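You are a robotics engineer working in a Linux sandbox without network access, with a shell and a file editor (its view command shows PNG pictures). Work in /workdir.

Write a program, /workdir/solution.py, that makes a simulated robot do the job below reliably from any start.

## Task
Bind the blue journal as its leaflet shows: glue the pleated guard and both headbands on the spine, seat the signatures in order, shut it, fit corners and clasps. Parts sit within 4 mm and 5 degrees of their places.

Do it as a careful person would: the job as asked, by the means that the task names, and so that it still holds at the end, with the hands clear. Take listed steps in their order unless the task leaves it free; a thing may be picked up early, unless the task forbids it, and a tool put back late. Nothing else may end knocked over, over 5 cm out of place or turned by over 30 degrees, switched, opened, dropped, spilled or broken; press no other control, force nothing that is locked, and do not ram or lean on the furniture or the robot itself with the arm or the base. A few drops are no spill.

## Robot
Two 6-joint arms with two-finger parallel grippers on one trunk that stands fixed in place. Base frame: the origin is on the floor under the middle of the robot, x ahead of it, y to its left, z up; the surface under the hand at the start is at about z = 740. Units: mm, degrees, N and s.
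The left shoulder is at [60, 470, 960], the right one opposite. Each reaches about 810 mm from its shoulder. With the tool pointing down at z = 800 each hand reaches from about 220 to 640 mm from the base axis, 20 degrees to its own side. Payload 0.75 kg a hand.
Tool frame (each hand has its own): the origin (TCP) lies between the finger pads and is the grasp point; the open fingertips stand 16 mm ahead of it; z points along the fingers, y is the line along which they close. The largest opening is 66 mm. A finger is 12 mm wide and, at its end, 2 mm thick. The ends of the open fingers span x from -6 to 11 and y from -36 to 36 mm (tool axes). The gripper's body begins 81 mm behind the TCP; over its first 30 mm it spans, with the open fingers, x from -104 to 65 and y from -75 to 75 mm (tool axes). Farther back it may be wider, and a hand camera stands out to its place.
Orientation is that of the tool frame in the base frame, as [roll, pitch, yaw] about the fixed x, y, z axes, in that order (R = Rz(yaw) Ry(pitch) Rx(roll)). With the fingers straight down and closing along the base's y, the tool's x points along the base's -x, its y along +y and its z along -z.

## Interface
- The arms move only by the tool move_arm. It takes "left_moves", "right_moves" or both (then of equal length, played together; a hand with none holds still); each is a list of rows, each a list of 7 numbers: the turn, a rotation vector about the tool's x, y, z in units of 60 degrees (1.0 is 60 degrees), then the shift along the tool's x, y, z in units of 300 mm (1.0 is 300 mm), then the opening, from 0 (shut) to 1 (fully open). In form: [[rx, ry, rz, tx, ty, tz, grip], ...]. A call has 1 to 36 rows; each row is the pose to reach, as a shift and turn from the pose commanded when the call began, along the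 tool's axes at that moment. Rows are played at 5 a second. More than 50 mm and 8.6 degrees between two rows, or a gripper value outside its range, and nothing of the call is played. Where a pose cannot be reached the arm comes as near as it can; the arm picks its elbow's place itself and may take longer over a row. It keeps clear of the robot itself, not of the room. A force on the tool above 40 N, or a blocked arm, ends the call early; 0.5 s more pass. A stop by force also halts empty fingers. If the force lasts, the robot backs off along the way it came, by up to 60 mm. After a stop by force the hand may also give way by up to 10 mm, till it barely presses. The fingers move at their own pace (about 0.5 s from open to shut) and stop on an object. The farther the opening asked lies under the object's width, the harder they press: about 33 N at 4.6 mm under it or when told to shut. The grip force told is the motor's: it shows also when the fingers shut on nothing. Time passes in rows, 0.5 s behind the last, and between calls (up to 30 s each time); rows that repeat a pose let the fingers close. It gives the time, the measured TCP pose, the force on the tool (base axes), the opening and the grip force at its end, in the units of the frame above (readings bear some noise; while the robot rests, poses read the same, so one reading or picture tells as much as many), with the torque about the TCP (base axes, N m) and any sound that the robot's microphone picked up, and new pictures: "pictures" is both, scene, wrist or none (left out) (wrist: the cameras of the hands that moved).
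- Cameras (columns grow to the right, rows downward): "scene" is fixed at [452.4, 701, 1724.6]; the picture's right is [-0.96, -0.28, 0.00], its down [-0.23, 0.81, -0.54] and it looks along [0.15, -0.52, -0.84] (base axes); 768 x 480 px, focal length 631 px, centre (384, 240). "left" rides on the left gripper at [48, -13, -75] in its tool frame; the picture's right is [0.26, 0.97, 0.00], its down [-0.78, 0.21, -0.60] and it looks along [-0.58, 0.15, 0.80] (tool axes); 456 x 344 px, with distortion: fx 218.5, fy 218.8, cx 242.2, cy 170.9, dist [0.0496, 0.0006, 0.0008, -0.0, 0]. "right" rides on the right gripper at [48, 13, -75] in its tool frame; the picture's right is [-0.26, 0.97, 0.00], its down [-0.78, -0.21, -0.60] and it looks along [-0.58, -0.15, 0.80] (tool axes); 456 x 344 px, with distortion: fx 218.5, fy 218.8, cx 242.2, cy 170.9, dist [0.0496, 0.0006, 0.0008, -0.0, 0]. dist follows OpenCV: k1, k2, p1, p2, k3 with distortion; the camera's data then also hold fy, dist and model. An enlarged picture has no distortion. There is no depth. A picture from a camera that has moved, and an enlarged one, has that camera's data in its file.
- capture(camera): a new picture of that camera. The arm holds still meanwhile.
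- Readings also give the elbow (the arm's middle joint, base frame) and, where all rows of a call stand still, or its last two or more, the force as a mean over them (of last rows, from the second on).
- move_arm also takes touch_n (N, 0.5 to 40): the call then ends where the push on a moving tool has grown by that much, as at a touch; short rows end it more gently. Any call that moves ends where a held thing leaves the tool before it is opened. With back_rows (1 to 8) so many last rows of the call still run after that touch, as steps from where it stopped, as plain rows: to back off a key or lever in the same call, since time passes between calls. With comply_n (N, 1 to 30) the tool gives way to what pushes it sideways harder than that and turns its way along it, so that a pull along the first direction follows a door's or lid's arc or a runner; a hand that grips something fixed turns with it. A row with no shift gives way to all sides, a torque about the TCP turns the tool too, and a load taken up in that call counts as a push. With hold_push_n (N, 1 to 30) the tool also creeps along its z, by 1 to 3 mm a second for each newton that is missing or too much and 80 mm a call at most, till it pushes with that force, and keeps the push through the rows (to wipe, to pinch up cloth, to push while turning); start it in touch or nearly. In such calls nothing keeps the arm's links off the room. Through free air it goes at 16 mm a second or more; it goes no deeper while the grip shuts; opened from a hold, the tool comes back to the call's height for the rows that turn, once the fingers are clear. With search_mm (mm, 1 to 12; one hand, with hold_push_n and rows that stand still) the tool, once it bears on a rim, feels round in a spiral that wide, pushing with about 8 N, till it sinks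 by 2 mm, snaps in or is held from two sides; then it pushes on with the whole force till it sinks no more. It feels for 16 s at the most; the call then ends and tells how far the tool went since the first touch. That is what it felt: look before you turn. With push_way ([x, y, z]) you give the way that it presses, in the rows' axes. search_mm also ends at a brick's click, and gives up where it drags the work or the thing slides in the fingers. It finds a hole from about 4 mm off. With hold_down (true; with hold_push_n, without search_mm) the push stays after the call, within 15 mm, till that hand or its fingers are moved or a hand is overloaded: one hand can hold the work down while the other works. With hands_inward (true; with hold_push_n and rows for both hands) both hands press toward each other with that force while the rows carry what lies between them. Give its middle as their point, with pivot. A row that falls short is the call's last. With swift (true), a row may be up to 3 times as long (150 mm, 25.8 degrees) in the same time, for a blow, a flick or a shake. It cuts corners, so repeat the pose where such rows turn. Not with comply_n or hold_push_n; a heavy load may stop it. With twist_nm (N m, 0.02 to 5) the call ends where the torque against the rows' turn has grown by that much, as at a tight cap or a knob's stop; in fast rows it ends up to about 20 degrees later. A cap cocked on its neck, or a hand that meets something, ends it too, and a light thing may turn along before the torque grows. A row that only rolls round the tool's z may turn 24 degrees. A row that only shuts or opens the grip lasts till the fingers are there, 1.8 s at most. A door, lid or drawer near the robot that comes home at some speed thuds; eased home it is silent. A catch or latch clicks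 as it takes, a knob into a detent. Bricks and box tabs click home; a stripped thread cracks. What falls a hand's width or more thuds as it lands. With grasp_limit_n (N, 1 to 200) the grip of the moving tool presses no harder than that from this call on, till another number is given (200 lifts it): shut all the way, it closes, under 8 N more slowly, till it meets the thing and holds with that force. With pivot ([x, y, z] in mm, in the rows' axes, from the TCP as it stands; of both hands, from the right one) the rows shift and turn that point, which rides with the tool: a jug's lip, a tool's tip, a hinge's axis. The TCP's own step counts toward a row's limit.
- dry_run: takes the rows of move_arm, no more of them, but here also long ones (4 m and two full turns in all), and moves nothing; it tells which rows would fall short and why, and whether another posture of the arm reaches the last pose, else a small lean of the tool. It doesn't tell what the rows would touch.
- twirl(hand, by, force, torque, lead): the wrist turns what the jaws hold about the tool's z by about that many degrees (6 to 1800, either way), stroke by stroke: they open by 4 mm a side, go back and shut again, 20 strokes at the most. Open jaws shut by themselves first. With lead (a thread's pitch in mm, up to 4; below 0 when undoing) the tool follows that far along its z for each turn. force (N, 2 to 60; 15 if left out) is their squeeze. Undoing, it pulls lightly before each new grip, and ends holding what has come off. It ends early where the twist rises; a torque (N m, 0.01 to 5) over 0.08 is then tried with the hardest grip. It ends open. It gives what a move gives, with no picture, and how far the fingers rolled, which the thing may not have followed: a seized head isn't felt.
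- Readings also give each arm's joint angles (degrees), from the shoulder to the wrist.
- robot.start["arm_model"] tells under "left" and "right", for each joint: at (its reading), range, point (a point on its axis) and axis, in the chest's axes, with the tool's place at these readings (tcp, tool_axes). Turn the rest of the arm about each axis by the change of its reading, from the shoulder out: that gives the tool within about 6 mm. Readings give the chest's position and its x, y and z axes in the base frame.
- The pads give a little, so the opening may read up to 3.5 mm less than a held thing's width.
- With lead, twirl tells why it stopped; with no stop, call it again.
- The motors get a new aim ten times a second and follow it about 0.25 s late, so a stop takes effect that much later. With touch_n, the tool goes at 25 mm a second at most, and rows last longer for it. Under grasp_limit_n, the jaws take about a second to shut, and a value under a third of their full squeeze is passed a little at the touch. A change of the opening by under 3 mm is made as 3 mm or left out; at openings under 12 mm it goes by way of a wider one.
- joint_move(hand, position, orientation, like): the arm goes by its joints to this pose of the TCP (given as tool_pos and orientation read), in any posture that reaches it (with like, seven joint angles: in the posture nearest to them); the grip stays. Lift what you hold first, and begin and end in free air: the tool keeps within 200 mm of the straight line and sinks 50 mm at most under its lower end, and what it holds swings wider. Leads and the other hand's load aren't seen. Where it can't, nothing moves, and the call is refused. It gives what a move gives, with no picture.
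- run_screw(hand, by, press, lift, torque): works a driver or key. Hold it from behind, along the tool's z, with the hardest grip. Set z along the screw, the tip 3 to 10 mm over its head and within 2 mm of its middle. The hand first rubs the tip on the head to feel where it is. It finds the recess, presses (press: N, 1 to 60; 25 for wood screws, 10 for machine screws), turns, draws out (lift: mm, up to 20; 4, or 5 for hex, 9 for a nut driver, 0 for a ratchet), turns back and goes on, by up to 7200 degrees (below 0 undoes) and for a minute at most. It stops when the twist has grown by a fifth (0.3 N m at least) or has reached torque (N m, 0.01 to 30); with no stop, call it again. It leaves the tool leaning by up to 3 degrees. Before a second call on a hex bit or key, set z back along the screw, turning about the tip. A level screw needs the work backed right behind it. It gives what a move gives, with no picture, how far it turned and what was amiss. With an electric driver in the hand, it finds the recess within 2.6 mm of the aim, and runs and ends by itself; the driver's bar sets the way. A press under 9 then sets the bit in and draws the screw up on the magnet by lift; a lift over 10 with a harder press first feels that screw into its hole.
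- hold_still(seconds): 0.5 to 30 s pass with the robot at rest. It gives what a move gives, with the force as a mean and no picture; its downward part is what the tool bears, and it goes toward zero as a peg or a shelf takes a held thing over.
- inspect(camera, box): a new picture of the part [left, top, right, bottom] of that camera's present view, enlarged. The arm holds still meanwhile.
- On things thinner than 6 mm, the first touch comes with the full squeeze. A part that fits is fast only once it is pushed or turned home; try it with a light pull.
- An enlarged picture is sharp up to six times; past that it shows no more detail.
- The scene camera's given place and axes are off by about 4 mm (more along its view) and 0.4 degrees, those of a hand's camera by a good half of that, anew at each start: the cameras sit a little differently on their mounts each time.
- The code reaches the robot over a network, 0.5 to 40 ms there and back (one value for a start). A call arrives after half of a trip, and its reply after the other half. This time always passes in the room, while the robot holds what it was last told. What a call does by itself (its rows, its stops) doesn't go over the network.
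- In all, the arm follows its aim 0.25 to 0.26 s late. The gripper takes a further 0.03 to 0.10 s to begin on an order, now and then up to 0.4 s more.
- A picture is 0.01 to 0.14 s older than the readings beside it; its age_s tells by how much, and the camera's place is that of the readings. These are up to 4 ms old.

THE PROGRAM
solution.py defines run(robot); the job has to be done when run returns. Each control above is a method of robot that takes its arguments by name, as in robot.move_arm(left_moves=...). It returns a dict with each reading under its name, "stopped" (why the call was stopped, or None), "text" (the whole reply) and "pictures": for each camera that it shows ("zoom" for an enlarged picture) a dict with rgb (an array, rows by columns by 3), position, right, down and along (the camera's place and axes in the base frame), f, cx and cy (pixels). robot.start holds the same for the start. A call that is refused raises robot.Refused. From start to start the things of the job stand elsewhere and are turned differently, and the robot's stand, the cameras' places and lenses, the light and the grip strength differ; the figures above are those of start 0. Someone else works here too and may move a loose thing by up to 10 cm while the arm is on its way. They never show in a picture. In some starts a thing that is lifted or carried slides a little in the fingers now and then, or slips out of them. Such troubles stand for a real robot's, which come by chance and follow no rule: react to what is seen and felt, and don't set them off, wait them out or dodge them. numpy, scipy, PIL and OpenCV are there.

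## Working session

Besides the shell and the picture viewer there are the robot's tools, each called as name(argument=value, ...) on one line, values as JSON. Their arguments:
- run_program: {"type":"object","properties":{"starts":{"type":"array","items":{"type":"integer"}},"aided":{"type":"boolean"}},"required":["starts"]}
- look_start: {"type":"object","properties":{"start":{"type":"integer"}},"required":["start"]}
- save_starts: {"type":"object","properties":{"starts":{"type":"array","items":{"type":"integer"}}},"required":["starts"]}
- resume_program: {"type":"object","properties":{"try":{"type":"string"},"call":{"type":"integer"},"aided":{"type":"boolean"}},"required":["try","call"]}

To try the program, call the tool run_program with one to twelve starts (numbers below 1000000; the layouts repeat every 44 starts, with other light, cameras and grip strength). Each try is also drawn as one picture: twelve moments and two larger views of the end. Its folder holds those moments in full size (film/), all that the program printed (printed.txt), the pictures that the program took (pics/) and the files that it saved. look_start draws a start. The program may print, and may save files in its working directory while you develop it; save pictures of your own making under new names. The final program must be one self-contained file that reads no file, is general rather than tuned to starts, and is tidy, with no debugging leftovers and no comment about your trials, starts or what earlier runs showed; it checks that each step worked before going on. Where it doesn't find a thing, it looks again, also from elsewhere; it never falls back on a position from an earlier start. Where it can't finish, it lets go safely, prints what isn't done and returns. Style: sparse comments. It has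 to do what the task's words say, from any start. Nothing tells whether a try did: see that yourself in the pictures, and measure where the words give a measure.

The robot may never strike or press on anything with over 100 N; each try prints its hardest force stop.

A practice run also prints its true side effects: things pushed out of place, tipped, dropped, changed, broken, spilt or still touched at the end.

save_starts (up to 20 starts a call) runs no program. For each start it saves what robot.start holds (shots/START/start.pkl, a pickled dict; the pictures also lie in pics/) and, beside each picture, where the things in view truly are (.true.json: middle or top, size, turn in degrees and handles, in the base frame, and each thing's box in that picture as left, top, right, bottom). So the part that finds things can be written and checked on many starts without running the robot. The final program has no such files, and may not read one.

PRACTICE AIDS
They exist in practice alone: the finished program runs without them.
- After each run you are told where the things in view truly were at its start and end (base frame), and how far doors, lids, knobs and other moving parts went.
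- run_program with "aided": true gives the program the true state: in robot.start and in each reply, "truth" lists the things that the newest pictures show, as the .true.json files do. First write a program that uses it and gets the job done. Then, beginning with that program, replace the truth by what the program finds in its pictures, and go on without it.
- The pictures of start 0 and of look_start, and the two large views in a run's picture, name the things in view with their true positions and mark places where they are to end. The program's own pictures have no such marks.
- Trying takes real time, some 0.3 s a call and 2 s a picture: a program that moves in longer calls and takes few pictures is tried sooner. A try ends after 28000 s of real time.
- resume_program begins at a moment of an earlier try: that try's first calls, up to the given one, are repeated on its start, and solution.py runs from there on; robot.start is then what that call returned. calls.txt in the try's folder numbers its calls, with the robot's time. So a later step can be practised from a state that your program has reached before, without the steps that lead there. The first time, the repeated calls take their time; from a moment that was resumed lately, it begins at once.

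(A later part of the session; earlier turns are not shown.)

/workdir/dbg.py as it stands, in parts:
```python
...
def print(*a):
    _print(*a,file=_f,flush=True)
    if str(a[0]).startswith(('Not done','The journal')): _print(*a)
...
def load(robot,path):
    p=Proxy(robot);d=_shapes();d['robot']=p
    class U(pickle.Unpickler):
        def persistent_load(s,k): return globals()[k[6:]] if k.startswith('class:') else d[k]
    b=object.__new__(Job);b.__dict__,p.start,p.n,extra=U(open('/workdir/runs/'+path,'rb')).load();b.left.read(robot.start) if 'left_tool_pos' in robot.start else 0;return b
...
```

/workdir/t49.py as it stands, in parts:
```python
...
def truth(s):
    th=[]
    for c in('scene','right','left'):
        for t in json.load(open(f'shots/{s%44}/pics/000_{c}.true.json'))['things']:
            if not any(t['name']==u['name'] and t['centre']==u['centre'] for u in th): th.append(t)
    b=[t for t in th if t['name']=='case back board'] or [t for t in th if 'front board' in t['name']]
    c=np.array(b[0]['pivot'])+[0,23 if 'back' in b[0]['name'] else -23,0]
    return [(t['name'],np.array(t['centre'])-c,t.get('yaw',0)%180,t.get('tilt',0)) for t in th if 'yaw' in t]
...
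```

View /workdir/v/m.png

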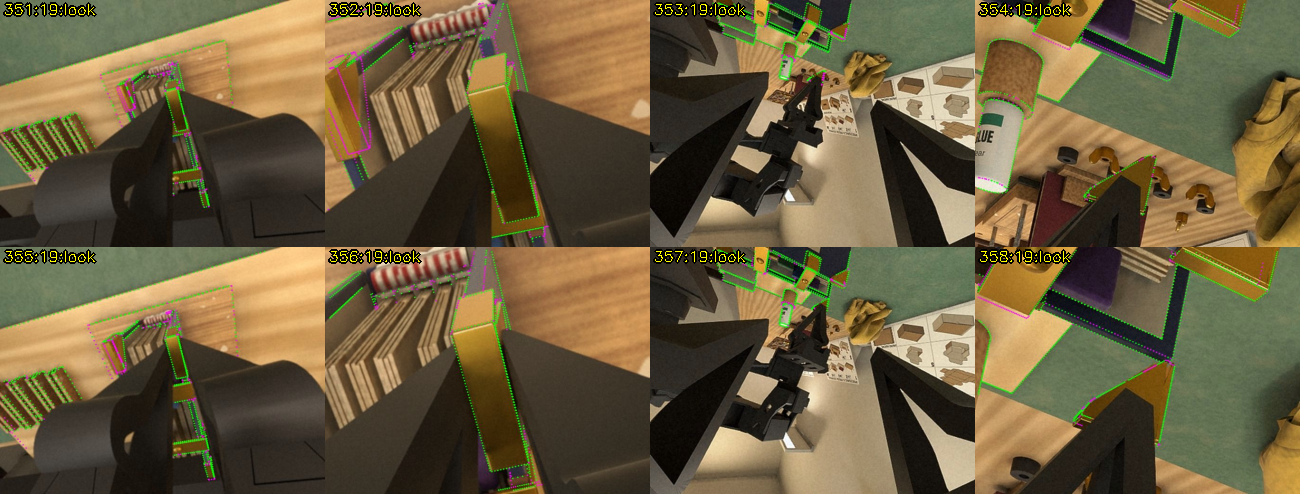

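```bash
cd /workdir && for s in 107 113 97 102; do echo == $s; ./lg $s . 250 '^== 3 ' '^== 4 ' | grep -vE "^  (plan|glue)" | tail -10 | grep -E "look|down|letgo|fitted" | sed -E 's/\| tool \[[^]]*\] //g'; ./lg $s 'seated' 200 | cut -d' ' -f4- | sed 's/what=signature//'; python3 - <<EOF
import pickle
for t in pickle.load(open('runs/053_start$s/truth.pkl','rb')):
    if 'case' in t['name'] or 'guard' in t['name']: print(t['name'],t['centre'],t.get('pivot'),t.get('axis'))
EOF
done
```

```text
== 107
  look86 0.72 | pleated guard 0.64 [0.1 0.1 -0.1 -0.1 0.1 0] | case 0.87 [0 -0.2 0 0 0 -0.1]
  down 8:0.0,0.1,-0.9 6:0.0,0.4,-0.8 4:0.3,0.9,1.0
  down 2:0.3,0.9,4.5 1:-0.7,-0.5,3.3 0:-0.2,-1.0,3.3
  letgo miss=[-0.2 -1.0 3.3 -0.1 -0.1 0] what=guard est=[365.3 -2.6 787.1][-0.1 -0.1] true=[361.0 -2.0 787.0]y-90T0
  look94 0.82 | pleated guard 0.76 [0.5 -0.9 -3.2 0.2 0.1 -0.2] | case 0.83 [0 0.3 0 0 0 0.1]
  fitted share=0.76 mm=2.01 degrees=0.24 what=guard est=[365.8 -3.3 783.9][0.1 0] true=[361.0 -2.0 783.0]y-90T0
share=0.78 mm=0.98 degrees=1.12 d=[0.3 0.4 -1.0 0.7 -0.4 -0.8]  est=[365.5 9.4 829.9][0.6 -0.6] true=[362.0 11.0 829.0]y-90T0
share=0.72 mm=1.74 degrees=1.85 d=[-0.2 2.3 -1.4 1.4 0.1 -1.2]  est=[364.9 4.6 829.4][1.3 0] true=[361.0 6.0 829.0]y-90T0
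share=0.76 mm=1.35 degrees=1.16 d=[-0.7 -1.0 -1.3 -0.6 0.7 -0.7]  est=[365.5 -2.5 829.6][-0.7 0.6] true=[362.0 0 829.0]y-90T0
share=0.80 mm=1.42 degrees=1.99 d=[-1.1 -2.7 -0.8 -1.8 0.7 -0.4]  est=[365.3 -9.2 830.1][-1.9 0.6] true=[361.0 -7.0 829.0]y-90T0
share=0.71 mm=3.12 degrees=2.21 d=[-0.9 2.2 -2.0 -0.1 0.2 -2.2]  est=[364.7 -13.1 829.0][-0.2 0.1] true=[361.0 -14.0 829.0]y-90T0
pleated guard [454.0, 115.0, 783.0] None None
case front board [453.0, 143.0, 830.0] [453.0, 141.0, 774.0] [1.0, 0.01, 0.0]
case back board [454.0, 93.0, 830.0] [454.0, 95.0, 774.0] [-1.0, -0.01, 0.0]
== 113
  look94 0.72 | pleated guard 0.63 [-0.7 -0.1 0.3 -0.1 0.2 0] | case 0.86 [0.1 -0.2 0 0 0 -0.1]
  down 8:0.1,0.6,1.2 6:-0.2,0.4,0.3 4:-0.4,-0.6,-1.0
  down 2:-0.4,-0.6,2.5
  letgo miss=[-0.4 -0.6 2.5 -0.1 -0.2 0] what=guard est=[392.1 -0.8 786.2][-0.1 -0.2] true=[389.0 3.0 787.0]y-90T0
  look102 0.78 | pleated guard 0.70 [0.4 -0.5 -2.6 0.3 0 -0.1] | case 0.78 [0.1 0.3 0.1 0 0 0]
  fitted share=0.70 mm=1.12 degrees=0.30 what=guard est=[392.6 -1.1 783.7][0.2 -0.2] true=[389.0 2.0 783.0]y-90T0
share=0.80 mm=2.12 degrees=1.43 d=[-0.4 0.9 -0.9 -1.0 -0.4 -1.0]  est=[390.0 13.7 829.9][-1.0 -0.5] true=[386.0 17.0 829.0]y-90T2
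share=0.73 mm=2.20 degrees=1.67 d=[-0.6 -0.2 -1.4 1.6 0.3 -0.5]  est=[390.8 3.9 829.4][1.5 0.1] true=[387.0 8.0 830.0]y-89T2
share=0.76 mm=1.96 degrees=2.23 d=[-1.1 -0.5 -1.5 -1.8 1.0 -0.8]  est=[391.7 0.3 829.3][-1.9 0.8] true=[388.0 4.0 829.0]y-89T2
share=0.82 mm=2.64 degrees=3.12 d=[1.3 1.0 -1.3 3.1 0.1 -0.3]  est=[393.2 -9.6 829.5][3.1 -0.2] true=[389.0 -6.0 829.0]y-89T3
share=0.75 mm=2.26 degrees=2.73 d=[0.3 1.4 -0.8 -0.6 0.5 -2.6]  est=[392.7 -12.8 830.1][-0.7 0.3] true=[389.0 -11.0 829.0]y-89T0
pleated guard [503.0, 64.0, 783.0] None None
case front board [502.0, 91.0, 830.0] [502.0, 89.0, 774.0] [1.0, 0.02, 0.0]
case back board [503.0, 41.0, 830.0] [503.0, 43.0, 774.0] [-1.0, -0.02, 0.0]
== 97
  look104 0.75 | pleated guard 0.68 [-0.2 0 0.1 -0.1 0 0] | case 0.86 [0 -0.3 0 0 0 0]
  down 8:-0.8,-0.9,-1.7 6:-0.5,-0.5,0.2 4:-0.3,-2.0,-2.2
  down 2:-0.3,-2.0,1.3 1:1.0,2.3,4.4 0:0.9,-0.2,2.7
  letgo miss=[0.9 -0.2 2.7 0 -0.2 -0.2] what=guard est=[366.6 0.4 786.5][0 -0.3] true=[367.0 0 786.0]y-90T0
  look112 0.77 | pleated guard 0.68 [-0.1 -0.4 -2.9 0.1 0 0.1] | case 0.78 [-0.1 0 0.1 0 0 0.2]
  fitted share=0.68 mm=1.01 degrees=0.30 what=guard est=[366.4 -0.1 783.7][0.1 -0.3] true=[367.0 0 783.0]y-90T0
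share=0.80 mm=1.26 degrees=0.11 d=[-0.7 -0.3 -1.1 0 0.1 0]  est=[367.5 15.6 829.8][0.1 -0.1] true=[367.0 15.0 829.0]y-89T0
share=0.74 mm=1.57 degrees=0.41 d=[-0.4 0 -1.6 0.1 0.3 -0.3]  est=[367.8 8.6 829.3][0.1 0.1] true=[368.0 8.0 829.0]y-89T0
share=0.69 mm=2.42 degrees=2.01 d=[0.2 3.0 -1.8 1.6 -0.1 -1.2]  est=[367.0 4.0 829.1][1.6 -0.3] true=[367.0 1.0 829.0]y-89T0
share=0.75 mm=1.73 degrees=1.10 d=[0.1 -2.1 -1.3 -1.1 0.1 0]  est=[366.8 -5.5 829.7][-1.1 -0.1] true=[367.0 -5.0 829.0]y-90T0
share=0.73 mm=1.90 degrees=1.43 d=[0 -2.9 -0.4 -1.2 0.7 -0.2]  est=[367.4 -12.6 830.5][-1.2 0.5] true=[368.0 -12.0 829.0]y-89T0
pleated guard [455.0, 117.0, 783.0] None None
case front board [453.0, 144.0, 830.0] [453.0, 141.0, 774.0] [1.0, 0.01, 0.0]
== 102
  look80 0.68 | pleated guard 0.59 [-0.2 0 0.1 -0.1 0 0] | case 0.84 [0 0.2 0 0 0 0.1]
  down 8:0.3,-0.7,-0.2 6:0.4,-0.4,0.5 4:0.2,-0.4,-0.5
  down 2:0.2,-0.4,3.1
  letgo miss=[0.2 -0.4 3.1 -0.1 0 -0.2] what=guard est=[364.9 1.0 786.7][-0.1 0] true=[360.0 0 787.0]y-90T0
  look88 0.8 | pleated guard 0.74 [-0.1 0.4 -3.2 0.2 -0.3 0.2] | case 0.80 [-0.1 -0.2 0.1 0 0 -0.1]
  fitted share=0.74 mm=0.17 degrees=0.27 what=guard est=[364.6 1.1 783.6][0.1 -0.3] true=[360.0 0 783.0]y-90T0
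share=0.79 mm=0.85 degrees=1.19 d=[-0.2 0.1 -0.6 0.4 -0.4 -1.1]  est=[361.7 13.9 830.1][0.2 -0.5] true=[357.0 13.0 829.0]y-90T0
share=0.73 mm=1.71 degrees=2.23 d=[0.2 2.7 -1.3 1.8 -0.1 -1.4]  est=[362.9 6.8 829.4][1.6 -0.4] true=[357.0 4.0 829.0]y-89T0
share=0.70 mm=1.33 degrees=0.90 d=[-0.7 0.1 -1.3 0.2 0.5 -0.7]  est=[363.0 -2.5 829.4][-0.1 0.3] true=[358.0 -3.0 829.0]y-89T0
share=0.80 mm=1.40 degrees=4.04 d=[-1.3 -2.5 -0.7 -3.9 0.9 -0.4]  est=[363.1 -9.1 829.9][-4.1 0.7] true=[359.0 -8.0 829.0]y-89T3
share=0.77 mm=2.38 degrees=3.58 d=[-0.7 1.8 -1.7 3.5 0.1 -0.6]  est=[363.0 -18.6 829.0][3.3 -0.2] true=[358.0 -20.0 829.0]y-89T3
pleated guard [452.0, 111.0, 783.0] None None
case front board [450.0, 136.0, 830.0] [450.0, 135.0, 774.0] [1.0, 0.03, 0.0]
case back board [452.0, 86.0, 830.0] [452.0, 89.0, 774.0] [-1.0, -0.03, 0.0]
```

View /workdir/start0/pics/000_scene.png

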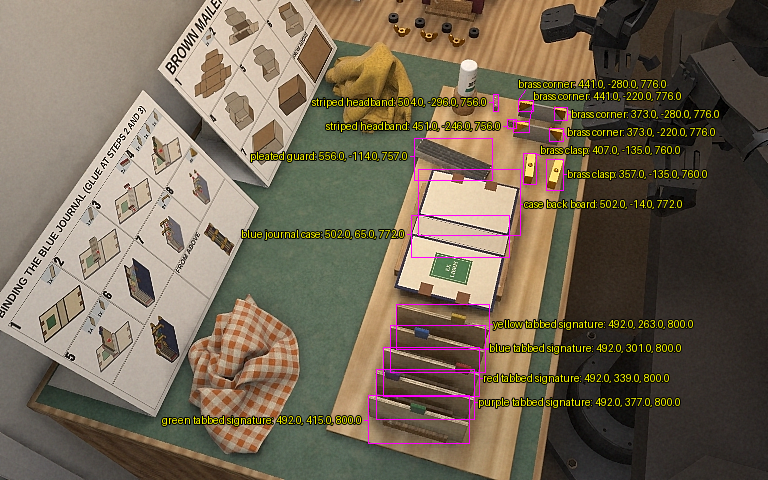

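```bash
cd /workdir && ls start0/pics shots/0 shots/0/pics 2>/dev/null; python3 -c "
import json,glob
f=glob.glob('shots/0/pics/*scene*.true.json')[0]
d=json.load(open(f))
for t in (d if isinstance(d,list) else d.get('things',d)): print(str(t)[:330])
" | head -30
```

```text
shots/0:
pics
start.pkl

shots/0/pics:
000_left.json
000_left.png
000_left.true.json
000_right.json
000_right.png
000_right.true.json
000_scene.json
000_scene.png
000_scene.true.json

start0/pics:
000_left.json
000_left.png
000_right.json
000_right.png
000_scene.json
000_scene.png
{'name': 'pleated guard', 'centre': [556.0, -114.0, 757.0], 'size': [38.0, 151.0, 19.0], 'yaw': -103.0, 'tilt': 0, 'foot_top_z': [748.0, 767.0], 'box': [414, 138, 492, 180]}
{'name': 'striped headband', 'centre': [451.0, -246.0, 756.0], 'size': [36.0, 8.0, 16.0], 'yaw': 173.0, 'tilt': 0, 'foot_top_z': [748.0, 763.0], 'box': [507, 119, 516, 128]}
{'name': 'striped headband', 'centre': [504.0, -296.0, 756.0], 'size': [36.0, 8.0, 16.0], 'yaw': 102.0, 'tilt': 0, 'foot_top_z': [748.0, 763.0], 'box': [493, 94, 498, 111]}
{'name': 'red tabbed signature', 'centre': [492.0, 339.0, 800.0], 'size': [5.0, 146.0, 105.0], 'yaw': -90.0, 'tilt': 0, 'foot_top_z': [748.0, 853.0], 'box': [383, 347, 479, 396]}
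{'name': 'yellow tabbed signature', 'centre': [492.0, 263.0, 800.0], 'size': [5.0, 146.0, 105.0], 'yaw': -90.0, 'tilt': 0, 'foot_top_z': [748.0, 853.0], 'box': [396, 304, 489, 349]}
{'name': 'green tabbed signature', 'centre': [492.0, 415.0, 800.0], 'size': [5.0, 146.0, 105.0], 'yaw': -90.0, 'tilt': 0, 'foot_top_z': [748.0, 853.0], 'box': [368, 395, 469, 443]}
{'name': 'blue tabbed signature', 'centre': [492.0, 301.0, 800.0], 'size': [5.0, 146.0, 105.0], 'yaw': -90.0, 'tilt': 0, 'foot_top_z': [748.0, 853.0], 'box': [390, 325, 485, 372]}
{'name': 'purple tabbed signature', 'centre': [492.0, 377.0, 800.0], 'size': [5.0, 146.0, 105.0], 'yaw': -90.0, 'tilt': 0, 'foot_top_z': [748.0, 853.0], 'box': [376, 369, 474, 419]}
{'name': 'brass corner', 'centre': [441.0, -220.0, 776.0], 'size': [9.0, 27.0, 26.0], 'yaw': -90.0, 'tilt': 0, 'foot_top_z': [763.0, 789.0], 'box': [513, 121, 529, 132]}
{'name': 'brass corner', 'centre': [373.0, -220.0, 776.0], 'size': [9.0, 27.0, 26.0], 'yaw': 90.0, 'tilt': 0, 'foot_top_z': [763.0, 789.0], 'box': [549, 128, 563, 141]}
{'name': 'brass corner', 'centre': [441.0, -280.0, 776.0], 'size': [9.0, 27.0, 26.0], 'yaw': -90.0, 'tilt': 0, 'foot_top_z': [763.0, 789.0], 'box': [518, 100, 533, 111]}
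{'name': 'brass corner', 'centre': [373.0, -280.0, 776.0], 'size': [9.0, 27.0, 26.0], 'yaw': 90.0, 'tilt': 0, 'foot_top_z': [763.0, 789.0], 'box': [554, 107, 567, 120]}
{'name': 'brass clasp', 'centre': [407.0, -135.0, 760.0], 'size': [60.0, 16.0, 24.0], 'yaw': -86.0, 'tilt': 0, 'foot_top_z': [748.0, 772.0], 'box': [523, 153, 536, 184]}
{'name': 'brass clasp', 'centre': [357.0, -135.0, 760.0], 'size': [60.0, 16.0, 24.0], 'yaw': -95.0, 'tilt': 0, 'foot_top_z': [748.0, 772.0], 'box': [546, 159, 563, 190]}
{'name': 'case back board', 'centre': [502.0, -14.0, 772.0], 'handles': [[502.0, -66.0, 772.0]], 'moves': 'turns', 'axis': [-1.0, 0.0, 0.0], 'pivot': [502.0, 42.0, 774.0], 'now': -0.0, 'shut_open': [90.0, 0.0], 'box': [418, 169, 520, 235]}
{'name': 'blue journal case', 'centre': [502.0, 65.0, 772.0], 'size': [46.0, 170.0, 4.0], 'yaw': -90.0, 'tilt': 0, 'foot_top_z': [770.0, 774.0], 'box': [411, 215, 509, 257]}
```

```bash
cd /workdir && cat src/a_geom.py | sed -n 1,86p; cat ed.py; grep -n "self.lower(" src/*.py
```

```text
from collections import namedtuple
from functools import partial
from itertools import product

import cv2
import numpy as np
from scipy.optimize import linear_sum_assignment
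from scipy.spatial import ConvexHull, cKDTree
from scipy.spatial.transform import Rotation

X, Y, Z = np.eye(3)
DOWN = np.diag([-1.0, 1.0, -1.0])


def rot(v):
    return cv2.Rodrigues(np.radians(np.asarray(v, float)))[0]


def rotvec(R):
    return Rotation.from_matrix(R).as_rotvec(degrees=True)


def pose(p=(0, 0, 0), R=None):
    T = np.eye(4)
    T[:3, 3] = p
    if R is not None:
        T[:3, :3] = R
    return T


def above(T, height):
    return pose(height * Z) @ T


def over(T, height):
    """A tool's pose drawn upward in the plane of its fingers."""
    return pose(height * unit(Z - T[2, 1] * T[:3, 1])) @ T


def inv(T):
    return pose(-T[:3, :3].T @ T[:3, 3], T[:3, :3].T)


def apply(T, p):
    return np.asarray(p, float) @ T[:3, :3].T + T[:3, 3]


def unit(v):
    return v / (np.linalg.norm(v, axis=-1, keepdims=True) + 1e-12)


def nudge(T, d):
    """T shifted by d[:3] (mm) and turned about its own origin by d[3:] (degrees), both in base axes."""
    return pose(T[:3, 3] + d[:3], rot(d[3:]) @ T[:3, :3])


def gap_between(A, B):
    """The nudge that takes B to A."""
    return np.r_[A[:3, 3] - B[:3, 3], rotvec(A[:3, :3] @ B[:3, :3].T)]


def heading(T):
    return np.degrees(np.arctan2(T[1, 0] - T[0, 1], T[0, 0] + T[1, 1]))


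def spread(mm, deg):
    return np.diag(np.r_[np.broadcast_to(mm, 3), np.broadcast_to(deg, 3)].astype(float) ** 2)


def turned(cov, R):
    both = np.kron(np.eye(2), R)
    return both @ cov @ both.T


def lever(r):
    """How points at r from an origin move with a nudge."""
    r = np.radians(np.asarray(r, float))
    J = np.zeros(r.shape[:-1] + (3, 6))
    J[..., :3] = np.eye(3)
    J[..., 3], J[..., 4], J[..., 5] = np.cross(X, r), np.cross(Y, r), np.cross(Z, r)
    return J


def carry(r):
    """How a nudge of one frame shows in a frame fixed to it at r."""
    return np.vstack([lever(r), np.eye(6)[3:]])
def sub(p,*pairs):
    p='/workdir/src/'+p.replace('.py','')+'.py' if '/' not in p else p
    s=open(p).read()
    for a,b in pairs:
        assert s.count(a)==1,(p,a,s.count(a))
        s=s.replace(a,b)
    open(p,'w').write(s)
def cut(p,a,b,new):
    p='/workdir/src/'+p.replace('.py','')+'.py' if '/' not in p else p
    s=open(p).read();i=s.index(a);j=s.index(b,i) if b else len(s)
    open(p,'w').write(s[:i]+new+s[j:])
src/h_grasp.py:228:            if self.lower(hand, T, -2):
src/i_job.py:222:                if self.lower(hand, beside @ T, drop()) and (not glued or self.edge_over(hand, pose(push) @ T, push) < slack):
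```

```bash
cd /workdir && cat src/b_fit.py
```

```text
# ---------------------------------------------------------------- matching models to pictures

COLOUR = dict(cream=(232, 210, 180), lining=(215, 195, 170), navy=(58, 56, 95), brown=(140, 85, 58),
              green=(70, 125, 75), wood=(205, 160, 105), block=(190, 135, 85), mat=(85, 110, 85),
              grey=(115, 105, 95), steel=(135, 125, 115), brass=(205, 150, 35), black=(28, 25, 22),
              paper=(190, 165, 125), stripe=(200, 125, 115), cloth=(165, 145, 125), white=(225, 215, 205),
              cork=(165, 110, 65), red=(165, 45, 45), yellow=(195, 160, 45), blue=(45, 85, 150),
              purple=(90, 50, 130), ink=(120, 105, 90))
STUFF = list(COLOUR)
TONE = np.array([[1 / 3, 1 / 3, 1 / 3], [0.6, 0.6, -1.2], [1.3, -1.3, 0]], np.float32)


def tone(rgb):
    """Log brightness, yellowness and redness."""
    return np.log(np.asarray(rgb, np.float32) + 14) @ TONE.T


STUFF_TONE = tone(list(COLOUR.values()))


class Shape:
    """A union of convex solids, each given as (points, stuff[, weight of its edges])."""

    def __init__(self, solids, step=0.5):
        planes, pts, dirs, order, weight, probes = [], [], [], [], [], []
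        for solid in solids:
            corners, w = np.asarray(solid[0], float), solid[2] if len(solid) > 2 else 1.0
            hull = ConvexHull(corners)
            eq = hull.equations
            planes.append(eq[np.unique(eq.round(3) + 0.0, axis=0, return_index=True)[1]])
            for i, (tri, beside) in enumerate(zip(hull.simplices, hull.neighbors)):
                for k, j in enumerate(beside):
                    if j > i and eq[i, :3] @ eq[j, :3] < 0.999:
                        a, b = corners[np.delete(tri, k)]
                        length = np.linalg.norm(b - a)
                        probes.append(np.linspace(a, b, int(length / 2.5) + 2))
                        n = max(int(length / step), 1) if w else 0
                        pts.append(a + np.outer((np.arange(n) + 0.5) / max(n, 1), b - a))
                        dirs.append(np.tile((b - a) / max(n, 1), (n, 1)))
                        order.append(np.arange(n) - n // 2)
                        weight.append(np.full(n, w))
        most = max(map(len, planes))
        self.planes = np.array([np.vstack([p] + [p[:1]] * (most - len(p))) for p in planes], np.float32)
        self.stuff = np.array([STUFF.index(s[1]) for s in solids])
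        self.corners = np.vstack([s[0] for s in solids])
        self.low, self.high = self.corners.min(0), self.corners.max(0)
        self.boxes = np.array([(np.min(s[0], 0), np.max(s[0], 0)) for s in solids])
        self.pts, self.dirs, self.order, self.weight, self.probes = map(np.concatenate, (pts, dirs, order, weight, probes))
        self.middle, self.radius = (self.low + self.high) / 2, np.linalg.norm(self.high - self.low) / 2

    def distance(self, p, most):
        """How near the nearest of the points comes, up to most; below 0 it is inside."""
        p = p[((p > self.low - most) & (p < self.high + most)).all(1)]
        for planes, (low, high) in zip(self.planes, self.boxes) if len(p) else ():
            outside = np.maximum(low - p, p - high)
            near = outside.max(1) < most
            if near.any():
                d = (p[near] @ planes[:, :3].T + planes[:, 3]).max(1)
                most = min(most, np.where(d > 0, np.maximum(d, np.linalg.norm(outside[near].clip(0), axis=1)), d).min())
        return most

    def cast(self, eye, rays):
        """Distance, normal and stuff of the first hit of each ray."""
        depth, normal, stuff = np.full(len(rays), np.inf), np.zeros((len(rays), 3)), np.full(len(rays), -1)
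        safe = np.where(np.abs(rays) < 1e-9, 1e-9, rays)
        a, b = (self.low - 0.1 - eye) / safe, (self.high + 0.1 - eye) / safe
        near = np.flatnonzero(np.maximum(a, b).min(1) > np.maximum(np.minimum(a, b).max(1), 0))
        if len(near):
            faces = self.planes.transpose(1, 0, 2)
            slope = faces[..., :3] @ rays[near].T.astype(np.float32) + np.float32(1e-12)
            t = -(faces[..., :3] @ eye + faces[..., 3]).astype(np.float32)[..., None] / slope
            entry = np.where(slope < 0, t, -np.inf)
            first = entry.max(0)
            first[(first > np.where(slope > 0, t, np.inf).min(0)) | (first < 0)] = np.inf
            k, i = first.argmin(0), np.arange(len(near))
            depth[near], stuff[near] = first[k, i], self.stuff[k]
            normal[near] = self.planes[k, entry[:, k, i].argmax(0), :3]
        return depth, normal, stuff


class Frame:
    """Something with a pose: its own, or one relative to a parent."""

    def __init__(self, T=None, parent=None):
        self.parent, self.local = parent, np.eye(4)
        if T is not None:
            self.T = T

    @property
    def T(self):
        return self.local if self.parent is None else self.parent.T @ self.local

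    @T.setter
    def T(self, T):
        self.local = T if self.parent is None else inv(self.parent.T) @ T

    @property
    def p(self):
        return self.T[:3, 3]

    @property
    def R(self):
        return self.T[:3, :3]

    def attach(self, parent):
        T = self.T
        self.parent = parent
        self.T = T

    def rides(self, other):
        return self is other or (self.parent is not None and self.parent.rides(other))


class Body(Frame):
    def __init__(self, name, shape, T=None, parent=None):
        super().__init__(T, parent)
        self.name, self.shape = name, shape
        # How unsure its pose is, in the parent's axes; how much that grows from one look to the next, and by a mishap.
        self.cov = self.play = self.stray = None
        # Where it was taken from, on the binding board.
        self.origin = None

    @property
    def corners(self):
        return apply(self.T, self.shape.corners)

    @property
    def middle(self):
        return apply(self.T, self.shape.middle)


def clearance(these, those, most=25.0):
    """The least distance between two lists of (shape, pose), up to most."""
    for a, A in these:
        back = inv(A)
        for b, B in those:
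            D = back @ B
            centre = apply(D, b.middle)
            if np.linalg.norm(np.maximum(a.low - centre, centre - a.high).clip(0)) < b.radius + most:
                most = b.distance(apply(inv(D), a.probes), most)
                most = a.distance(apply(D, b.probes), most) if b is not TABLE else most
            if most < -1:
                return most
    return most


class View:
    """A picture without distortion, taken from a camera frame."""

    def __init__(self, picture, camera):
        self.camera, self.f = camera, picture['f']
        self.centre = np.array([picture['cx'], picture['cy']]) - 0.5
        self.rgb = np.ascontiguousarray(picture['rgb'])
        self.size = np.array(self.rgb.shape[1::-1])
        self.smooth = cv2.GaussianBlur(self.rgb.astype(np.float32), (0, 0), 0.8)
        self.maps, self.blinds = {}, []

    def project(self, p):
        v = apply(inv(self.camera.T), p)
        return self.centre + self.f * v[..., :2] / np.maximum(v[..., 2:], 1e-3), v[..., 2]

    def rays(self, uv):
        xy = (np.asarray(uv, float) - self.centre) / self.f
        return unit(np.concatenate([xy, np.ones_like(xy[..., :1])], -1)) @ self.camera.R.T

    def on_plane(self, uv, z):
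        d = self.rays(uv)
        return self.camera.p + d * (z - self.camera.p[2]) / d[..., 2:]

    def inside(self, uv, margin=0):
        return ((uv >= margin) & (uv <= self.size - 1 - margin)).all(-1)

    def sample(self, uv):
        uv = uv.astype(np.float32)
        return cv2.remap(self.smooth, uv[..., 0], uv[..., 1], cv2.INTER_LINEAR, borderMode=cv2.BORDER_REPLICATE)

    def cast(self, bodies, uv):
        rays, n = self.rays(uv), len(uv)
        depth, normal, stuff, owner = np.full(n, np.inf), np.zeros((n, 3)), np.full(n, -1), np.full(n, -1)
        for i, body in enumerate(bodies):
            T = body.T
            d, m, s = body.shape.cast(apply(inv(T), self.camera.p), rays @ T[:3, :3])
            hit = d < depth
            depth[hit], normal[hit], stuff[hit], owner[hit] = d[hit], m[hit] @ T[:3, :3].T, s[hit], i
        return depth, normal, stuff, owner

    def motion(self, p, body, frame):
        """How the picture of a body's points moves with a nudge of the frame."""
        sign = float(body.rides(frame)) - float(self.camera.rides(frame))
        if not sign:
            return np.zeros((len(p), 2, 6))
        R = self.camera.R
        v = (p - self.camera.p) @ R
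        flow = (R.T[:2] - v[:, :2, None] / v[:, 2:, None] * R[:, 2]) * (self.f / v[:, 2, None, None])
        return sign * flow @ lever(p - frame.p)

    def response(self, direction, change, blur):
        """A half-size map of how near each pixel is to an edge of that direction and change of tone."""
        if 'slope' not in self.maps:
            small = tone(cv2.resize(self.smooth, tuple(self.size // 2), interpolation=cv2.INTER_AREA))
            self.maps['slope'] = [cv2.Scharr(small, -1, a, 1 - a, scale=1 / 16) for a in (1, 0)]
        key = (direction, change)
        if key not in self.maps:
            gx, gy = self.maps['slope']
            c, s = np.float32(np.cos(direction * np.pi / 8)), np.float32(np.sin(direction * np.pi / 8))
            self.maps[key] = edge_score(c * gx + s * gy, c * gy - s * gx, unit(np.float32(change)) * 0.9)
        if key + (blur,) not in self.maps:
            wide = cv2.dilate(self.maps[key], np.ones((2 * (blur // 2) + 1,) * 2, np.uint8))
            self.maps[key + (blur,)] = cv2.GaussianBlur(wide, (0, 0), 0.4 + blur / 2)
        return self.maps[key + (blur,)]


def edge_score(across, along, change):
    """0 to 1 for gradients of tone; change is the expected direction, as long as it is certain."""
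    a2, b2 = np.einsum('...i,...i', across, across), np.einsum('...i,...i', along, along)
    a = np.sqrt(a2) + 1e-6
    sure = np.sqrt(np.einsum('...i,...i', change, change)) + 1e-6
    agree = np.clip(np.einsum('...i,...i', across, change) / (a * sure) * 1.2 + 0.25, 0, 1)
    return (a2 / (a2 + 0.015) * (a2 / (a2 + 2 * b2 + 1e-6)) * (1 - sure + sure * agree)).astype(np.float32)


class Edges:
    """Points on the edges of a body that a view should show."""

    def __init__(self, view, body, world, most=260, margin=4):
        self.view, self.body = view, body
        shape, T = body.shape, body.T
        p = apply(T, shape.pts)
        uv, z = view.project(p)
        i = np.flatnonzero((z > 20) & view.inside(uv, margin))
        step = view.project(p[i] + shape.dirs[i] @ T[:3, :3].T)[0] - uv[i]
        length = np.linalg.norm(step, axis=1) + 1e-6
        self.spacing = max(3.0, length.sum() / (4 * most))
        keep = shape.order[i] % np.maximum(np.round(self.spacing / length), 1) == 0
        i, normal = i[keep], unit(step[keep])[:, ::-1] * [1, -1]
        far = np.linalg.norm(p[i] - view.camera.p, axis=1)
        keep = view.cast([body], uv[i])[0] > far - 0.25
        i, normal, far = i[keep], normal[keep], far[keep]
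        bodies = [body] + [b for b in world if b is not body] + view.blinds
        hits = view.cast(bodies, np.vstack([uv[i] - 1.3 * normal, uv[i] + 1.3 * normal]))
        depth, faces, stuff, owner = (a.reshape((2, len(i)) + a.shape[1:]) for a in hits)
        depth = np.minimum(depth, 1e4)
        crease = np.einsum('ij,ij->i', faces[0], faces[1]) < 0.8
        jump = np.abs(depth[0] - depth[1]) > 3 + 12 * far / view.f
        differs = stuff[0] != stuff[1]
        hidden = ((owner > 0) & (depth < far - 0.5 - 3 * far / view.f)).any(0)
        keep = (crease | jump | differs) & ~hidden & (owner == 0).any(0)
        tones = STUFF_TONE[stuff] + np.log(0.62 + 0.38 * np.maximum(faces[..., 2], -0.3))[..., None] * X
        change = np.where((stuff >= 0).all(0)[:, None], tones[1] - tones[0], 0)
        black = stuff == STUFF.index('black')
        shiny = (stuff == STUFF.index('brass')).any(0) & ~black.any(0)
        change[shiny, 0] *= 0.2
        change[black[0] ^ black[1]] = np.where(black[0], 2.0, -2.0)[black[0] ^ black[1], None] * X
        size = np.linalg.norm(change, axis=1, keepdims=True)
        keep &= ~black.all(0)
        i = i[keep]
        self.local, self.normal = shape.pts[i], normal[keep]
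        self.change = (unit(change) * np.clip((size - 0.3) / 0.4, 0, np.where(shiny, 0.5, 0.95)[:, None]))[keep].astype(np.float32)
        self.weight = shape.weight[i] * np.where(differs, 1, 0.5)[keep]
        self.telling = self.weight * (0.3 + np.linalg.norm(self.change, axis=1))
        self.n, self.kinds = len(i), None

    def points(self):
        return apply(self.body.T, self.local)

    def tally(self, u, v, blur):
        """The summed edge response of the points, for each column of their places u, v in the picture."""
        if self.kinds is None:
            turn = np.round(np.arctan2(self.normal[:, 1], self.normal[:, 0]) * 8 / np.pi).astype(int) % 16
            sure = np.linalg.norm(self.change, axis=1, keepdims=True) > 0.45
            change = (np.round(1.2 * unit(self.change)) * sure * np.where(turn < 8, 1, -1)[:, None]).astype(int)
            self.kinds = np.unique(np.c_[turn % 8, change], axis=0, return_inverse=True)
        score = 0
        for k, kind in enumerate(self.kinds[0]):
            mine = self.kinds[1].ravel() == k
            chart = self.view.response(kind[0], tuple(kind[1:]), int(np.clip(blur / 2, 1, 6)))
            x, y = (np.float32(a[mine]) / 2 - 0.25 for a in (u, v))
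            score = score + self.telling[mine] @ cv2.remap(chart, x, y, cv2.INTER_NEAREST, borderValue=0.2)
        return score

    def measure(self, reach):
        """Finds the likeliest edges along each normal."""
        view, t = self.view, np.arange(-reach - 2, reach + 3)
        self.uv = view.project(self.points())[0]
        line = self.uv[:, None] + t[:, None] * self.normal[:, None]
        side = 1.5 * (self.normal[:, ::-1] * [1, -1])[:, None]
        a, mid, b = (view.sample(line + k * side) for k in (-1, 0, 1))
        rgb = (a + mid + b) / 3
        across = (rgb[:, 2:] - rgb[:, :-2]) / (rgb[:, 1:-1] + 14) @ TONE.T
        along = ((b - a) / (rgb + 14))[:, 1:-1] @ TONE.T / 1.5
        score = edge_score(1.6 * across, 1.6 * along, self.change[:, None]) * view.inside(line[:, 1:-1], 1)
        level = cv2.blur(rgb, (7, 1))[:, 1:-1]
        steep = np.linalg.norm((rgb[:, 2:] - rgb[:, :-2]) / (level.mean(-1, keepdims=True) + 200) @ TONE.T, axis=-1)
        lo, top, hi = steep[:, :-2], steep[:, 1:-1], steep[:, 2:]
        score = np.where((top >= lo) & (top > hi), score[:, 1:-1], 0)
        place = t[2:-2] + np.clip(0.5 * (hi - lo) / np.maximum(2 * top - lo - hi, 1e-9), -0.5, 0.5)
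        best = np.argsort(-score, 1)[:, :6]
        self.place, self.score = np.take_along_axis(place, best, 1), np.take_along_axis(score, best, 1)

    def match(self, width):
        """Offsets to the measured edges and how far each is to be trusted."""
        moved = np.einsum('ij,ij->i', self.view.project(self.points())[0] - self.uv, self.normal)
        off = self.place - moved[:, None]
        w = self.score ** 2 * np.exp(-0.5 * (off / width) ** 2)
        total = w.sum(1)
        return (w * off).sum(1) / (total + 1e-9), total / (total + 0.08)


def outline(views, bodies, world, most=260, margin=4):
    found = (Edges(v, b, world, most, margin) for v in views for b in bodies)
    return [e for e in found if e.n > 2]


def search(views, bodies, world, frame, cov, tries=1500, rounds=4):
    """Moves the frame, within cov, to where the edges of the bodies lie on edges in the views."""
    rng = np.random.default_rng(0)
    parts = [(e, e.view.project(e.points())[0], e.view.motion(e.points(), e.body, frame)) for e in outline(views, bodies, world, 130)]
    parts = [(e, np.float32(uv[..., None]), np.float32(J)) for e, uv, J in parts if J.any()]
    if not parts:
        return 0.0
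    total = sum(e.telling.sum() for e, _, _ in parts)
    precision = np.linalg.inv(cov + 1e-9 * np.eye(6))
    root = np.linalg.cholesky(cov + 1e-9 * np.eye(6))
    seeds = np.zeros((1, 6))
    for k in range(rounds):
        scale = 0.42 ** k
        d = seeds[rng.integers(len(seeds), size=tries)] + scale * rng.normal(size=(tries, 6)) @ root.T
        d[:len(seeds)] = seeds
        score = -0.004 * np.einsum('ij,jk,ik->i', d, precision, d)
        for e, uv, J in parts:
            at = uv + (J.reshape(-1, 6) @ np.float32(d.T)).reshape(-1, 2, tries)
            score += e.tally(at[:, 0], at[:, 1], 0.22 * scale * np.sqrt(((J @ root) ** 2).sum((1, 2)).mean())) / total
        seeds = d[np.argsort(-score)[:30 if k == 0 else 10]]
    frame.T = nudge(frame.T, seeds[0])
    return score.max()


def scan(view, bodies, world, frame, radius, step, yaws):
    """Tries the frame at each place of a level grid and each turn; gives (score, pose) of the best place for each turn."""
    start, found = frame.T, []
    grid = np.array([(x, y, 0) for x, y in product(np.arange(-radius, radius + 1, step), repeat=2) if np.hypot(x, y) <= radius])
    shifts = np.float32(grid @ view.camera.R)
    blur = 0.8 * step * view.f / np.linalg.norm(frame.p - view.camera.p)
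    for yaw in yaws:
        frame.T = nudge(start, np.r_[0, 0, 0, yaw * Z])
        score, total = np.zeros(len(grid)), 1e-6
        for e in outline([view], bodies, world, 110):
            v = np.float32(apply(inv(view.camera.T), e.points()))[:, None] + shifts
            u, w = (view.centre[k] + view.f * v[..., k] / np.maximum(v[..., 2], 1) for k in (0, 1))
            score += e.tally(u, w, blur)
            total += e.telling.sum()
        found.append((score.max() / total, pose(grid[score.argmax()]) @ frame.T))
    frame.T = start
    return sorted(found, key=lambda option: -option[0])


def refine(views, bodies, world, priors, widths=(4, 2, 1.2), noise=0.7):
    """Fits the frames in priors {frame: (pose, covariance)}; gives their covariances and the edges found."""
    frames = list(priors)
    means = [T if f.parent is None else inv(f.parent.T) @ T for f, (T, _) in priors.items()]
    base = np.zeros((6 * len(frames),) * 2)
    for k, f in enumerate(frames):
        base[6 * k:6 * k + 6, 6 * k:6 * k + 6] = np.linalg.inv(priors[f][1] + 1e-8 * np.eye(6))
    info, edges = base, []
    for stage, width in enumerate(widths):
        if stage != 1 or width > 2.5:
            edges = outline(views, bodies, world)
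            for e in edges:
                e.measure(int(2.5 * width + 3))
        for _ in range(4):
            pull = [gap_between(T if f.parent is None else f.parent.T @ T, f.T) for f, T in zip(frames, means)]
            info, push = base.copy(), base @ np.concatenate(pull)
            for e in edges:
                off, trust = e.match(width)
                p = e.points()
                J = np.hstack([np.einsum('ij,ijk->ik', e.normal, e.view.motion(p, e.body, f)) for f in frames])
                w = trust * e.weight * min(e.spacing / 25, 1) / max(noise, width / 2) ** 2
                info += J.T @ (J * w[:, None])
                push += J.T @ (w * off)
            step = np.linalg.solve(info, push).reshape(-1, 6)
            for f, d in zip(frames, step):
                f.T = nudge(f.T, d)
    cov = np.linalg.inv(info)
    return Fit({f: cov[6 * k:6 * k + 6, 6 * k:6 * k + 6] for k, f in enumerate(frames)}, views, edges)


class Fit:
    def __init__(self, cov, views, edges):
        self.cov, self.views, self.edges = cov, views, edges
        self.lengths = np.array([(e.weight @ e.match(1.0)[1] * e.spacing, e.weight.sum() * e.spacing) for e in edges]).reshape(-1, 2)

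    def length(self, thing=None):
        """Pixels of edge that were found and that were expected, of a thing with all that rides on it, or of everything."""
        return self.lengths[[thing is None or e.body.rides(thing) for e in self.edges]].sum(0)

    def share(self, thing=None):
        found, expected = self.length(thing)
        return found / (expected + 1e-9)
```

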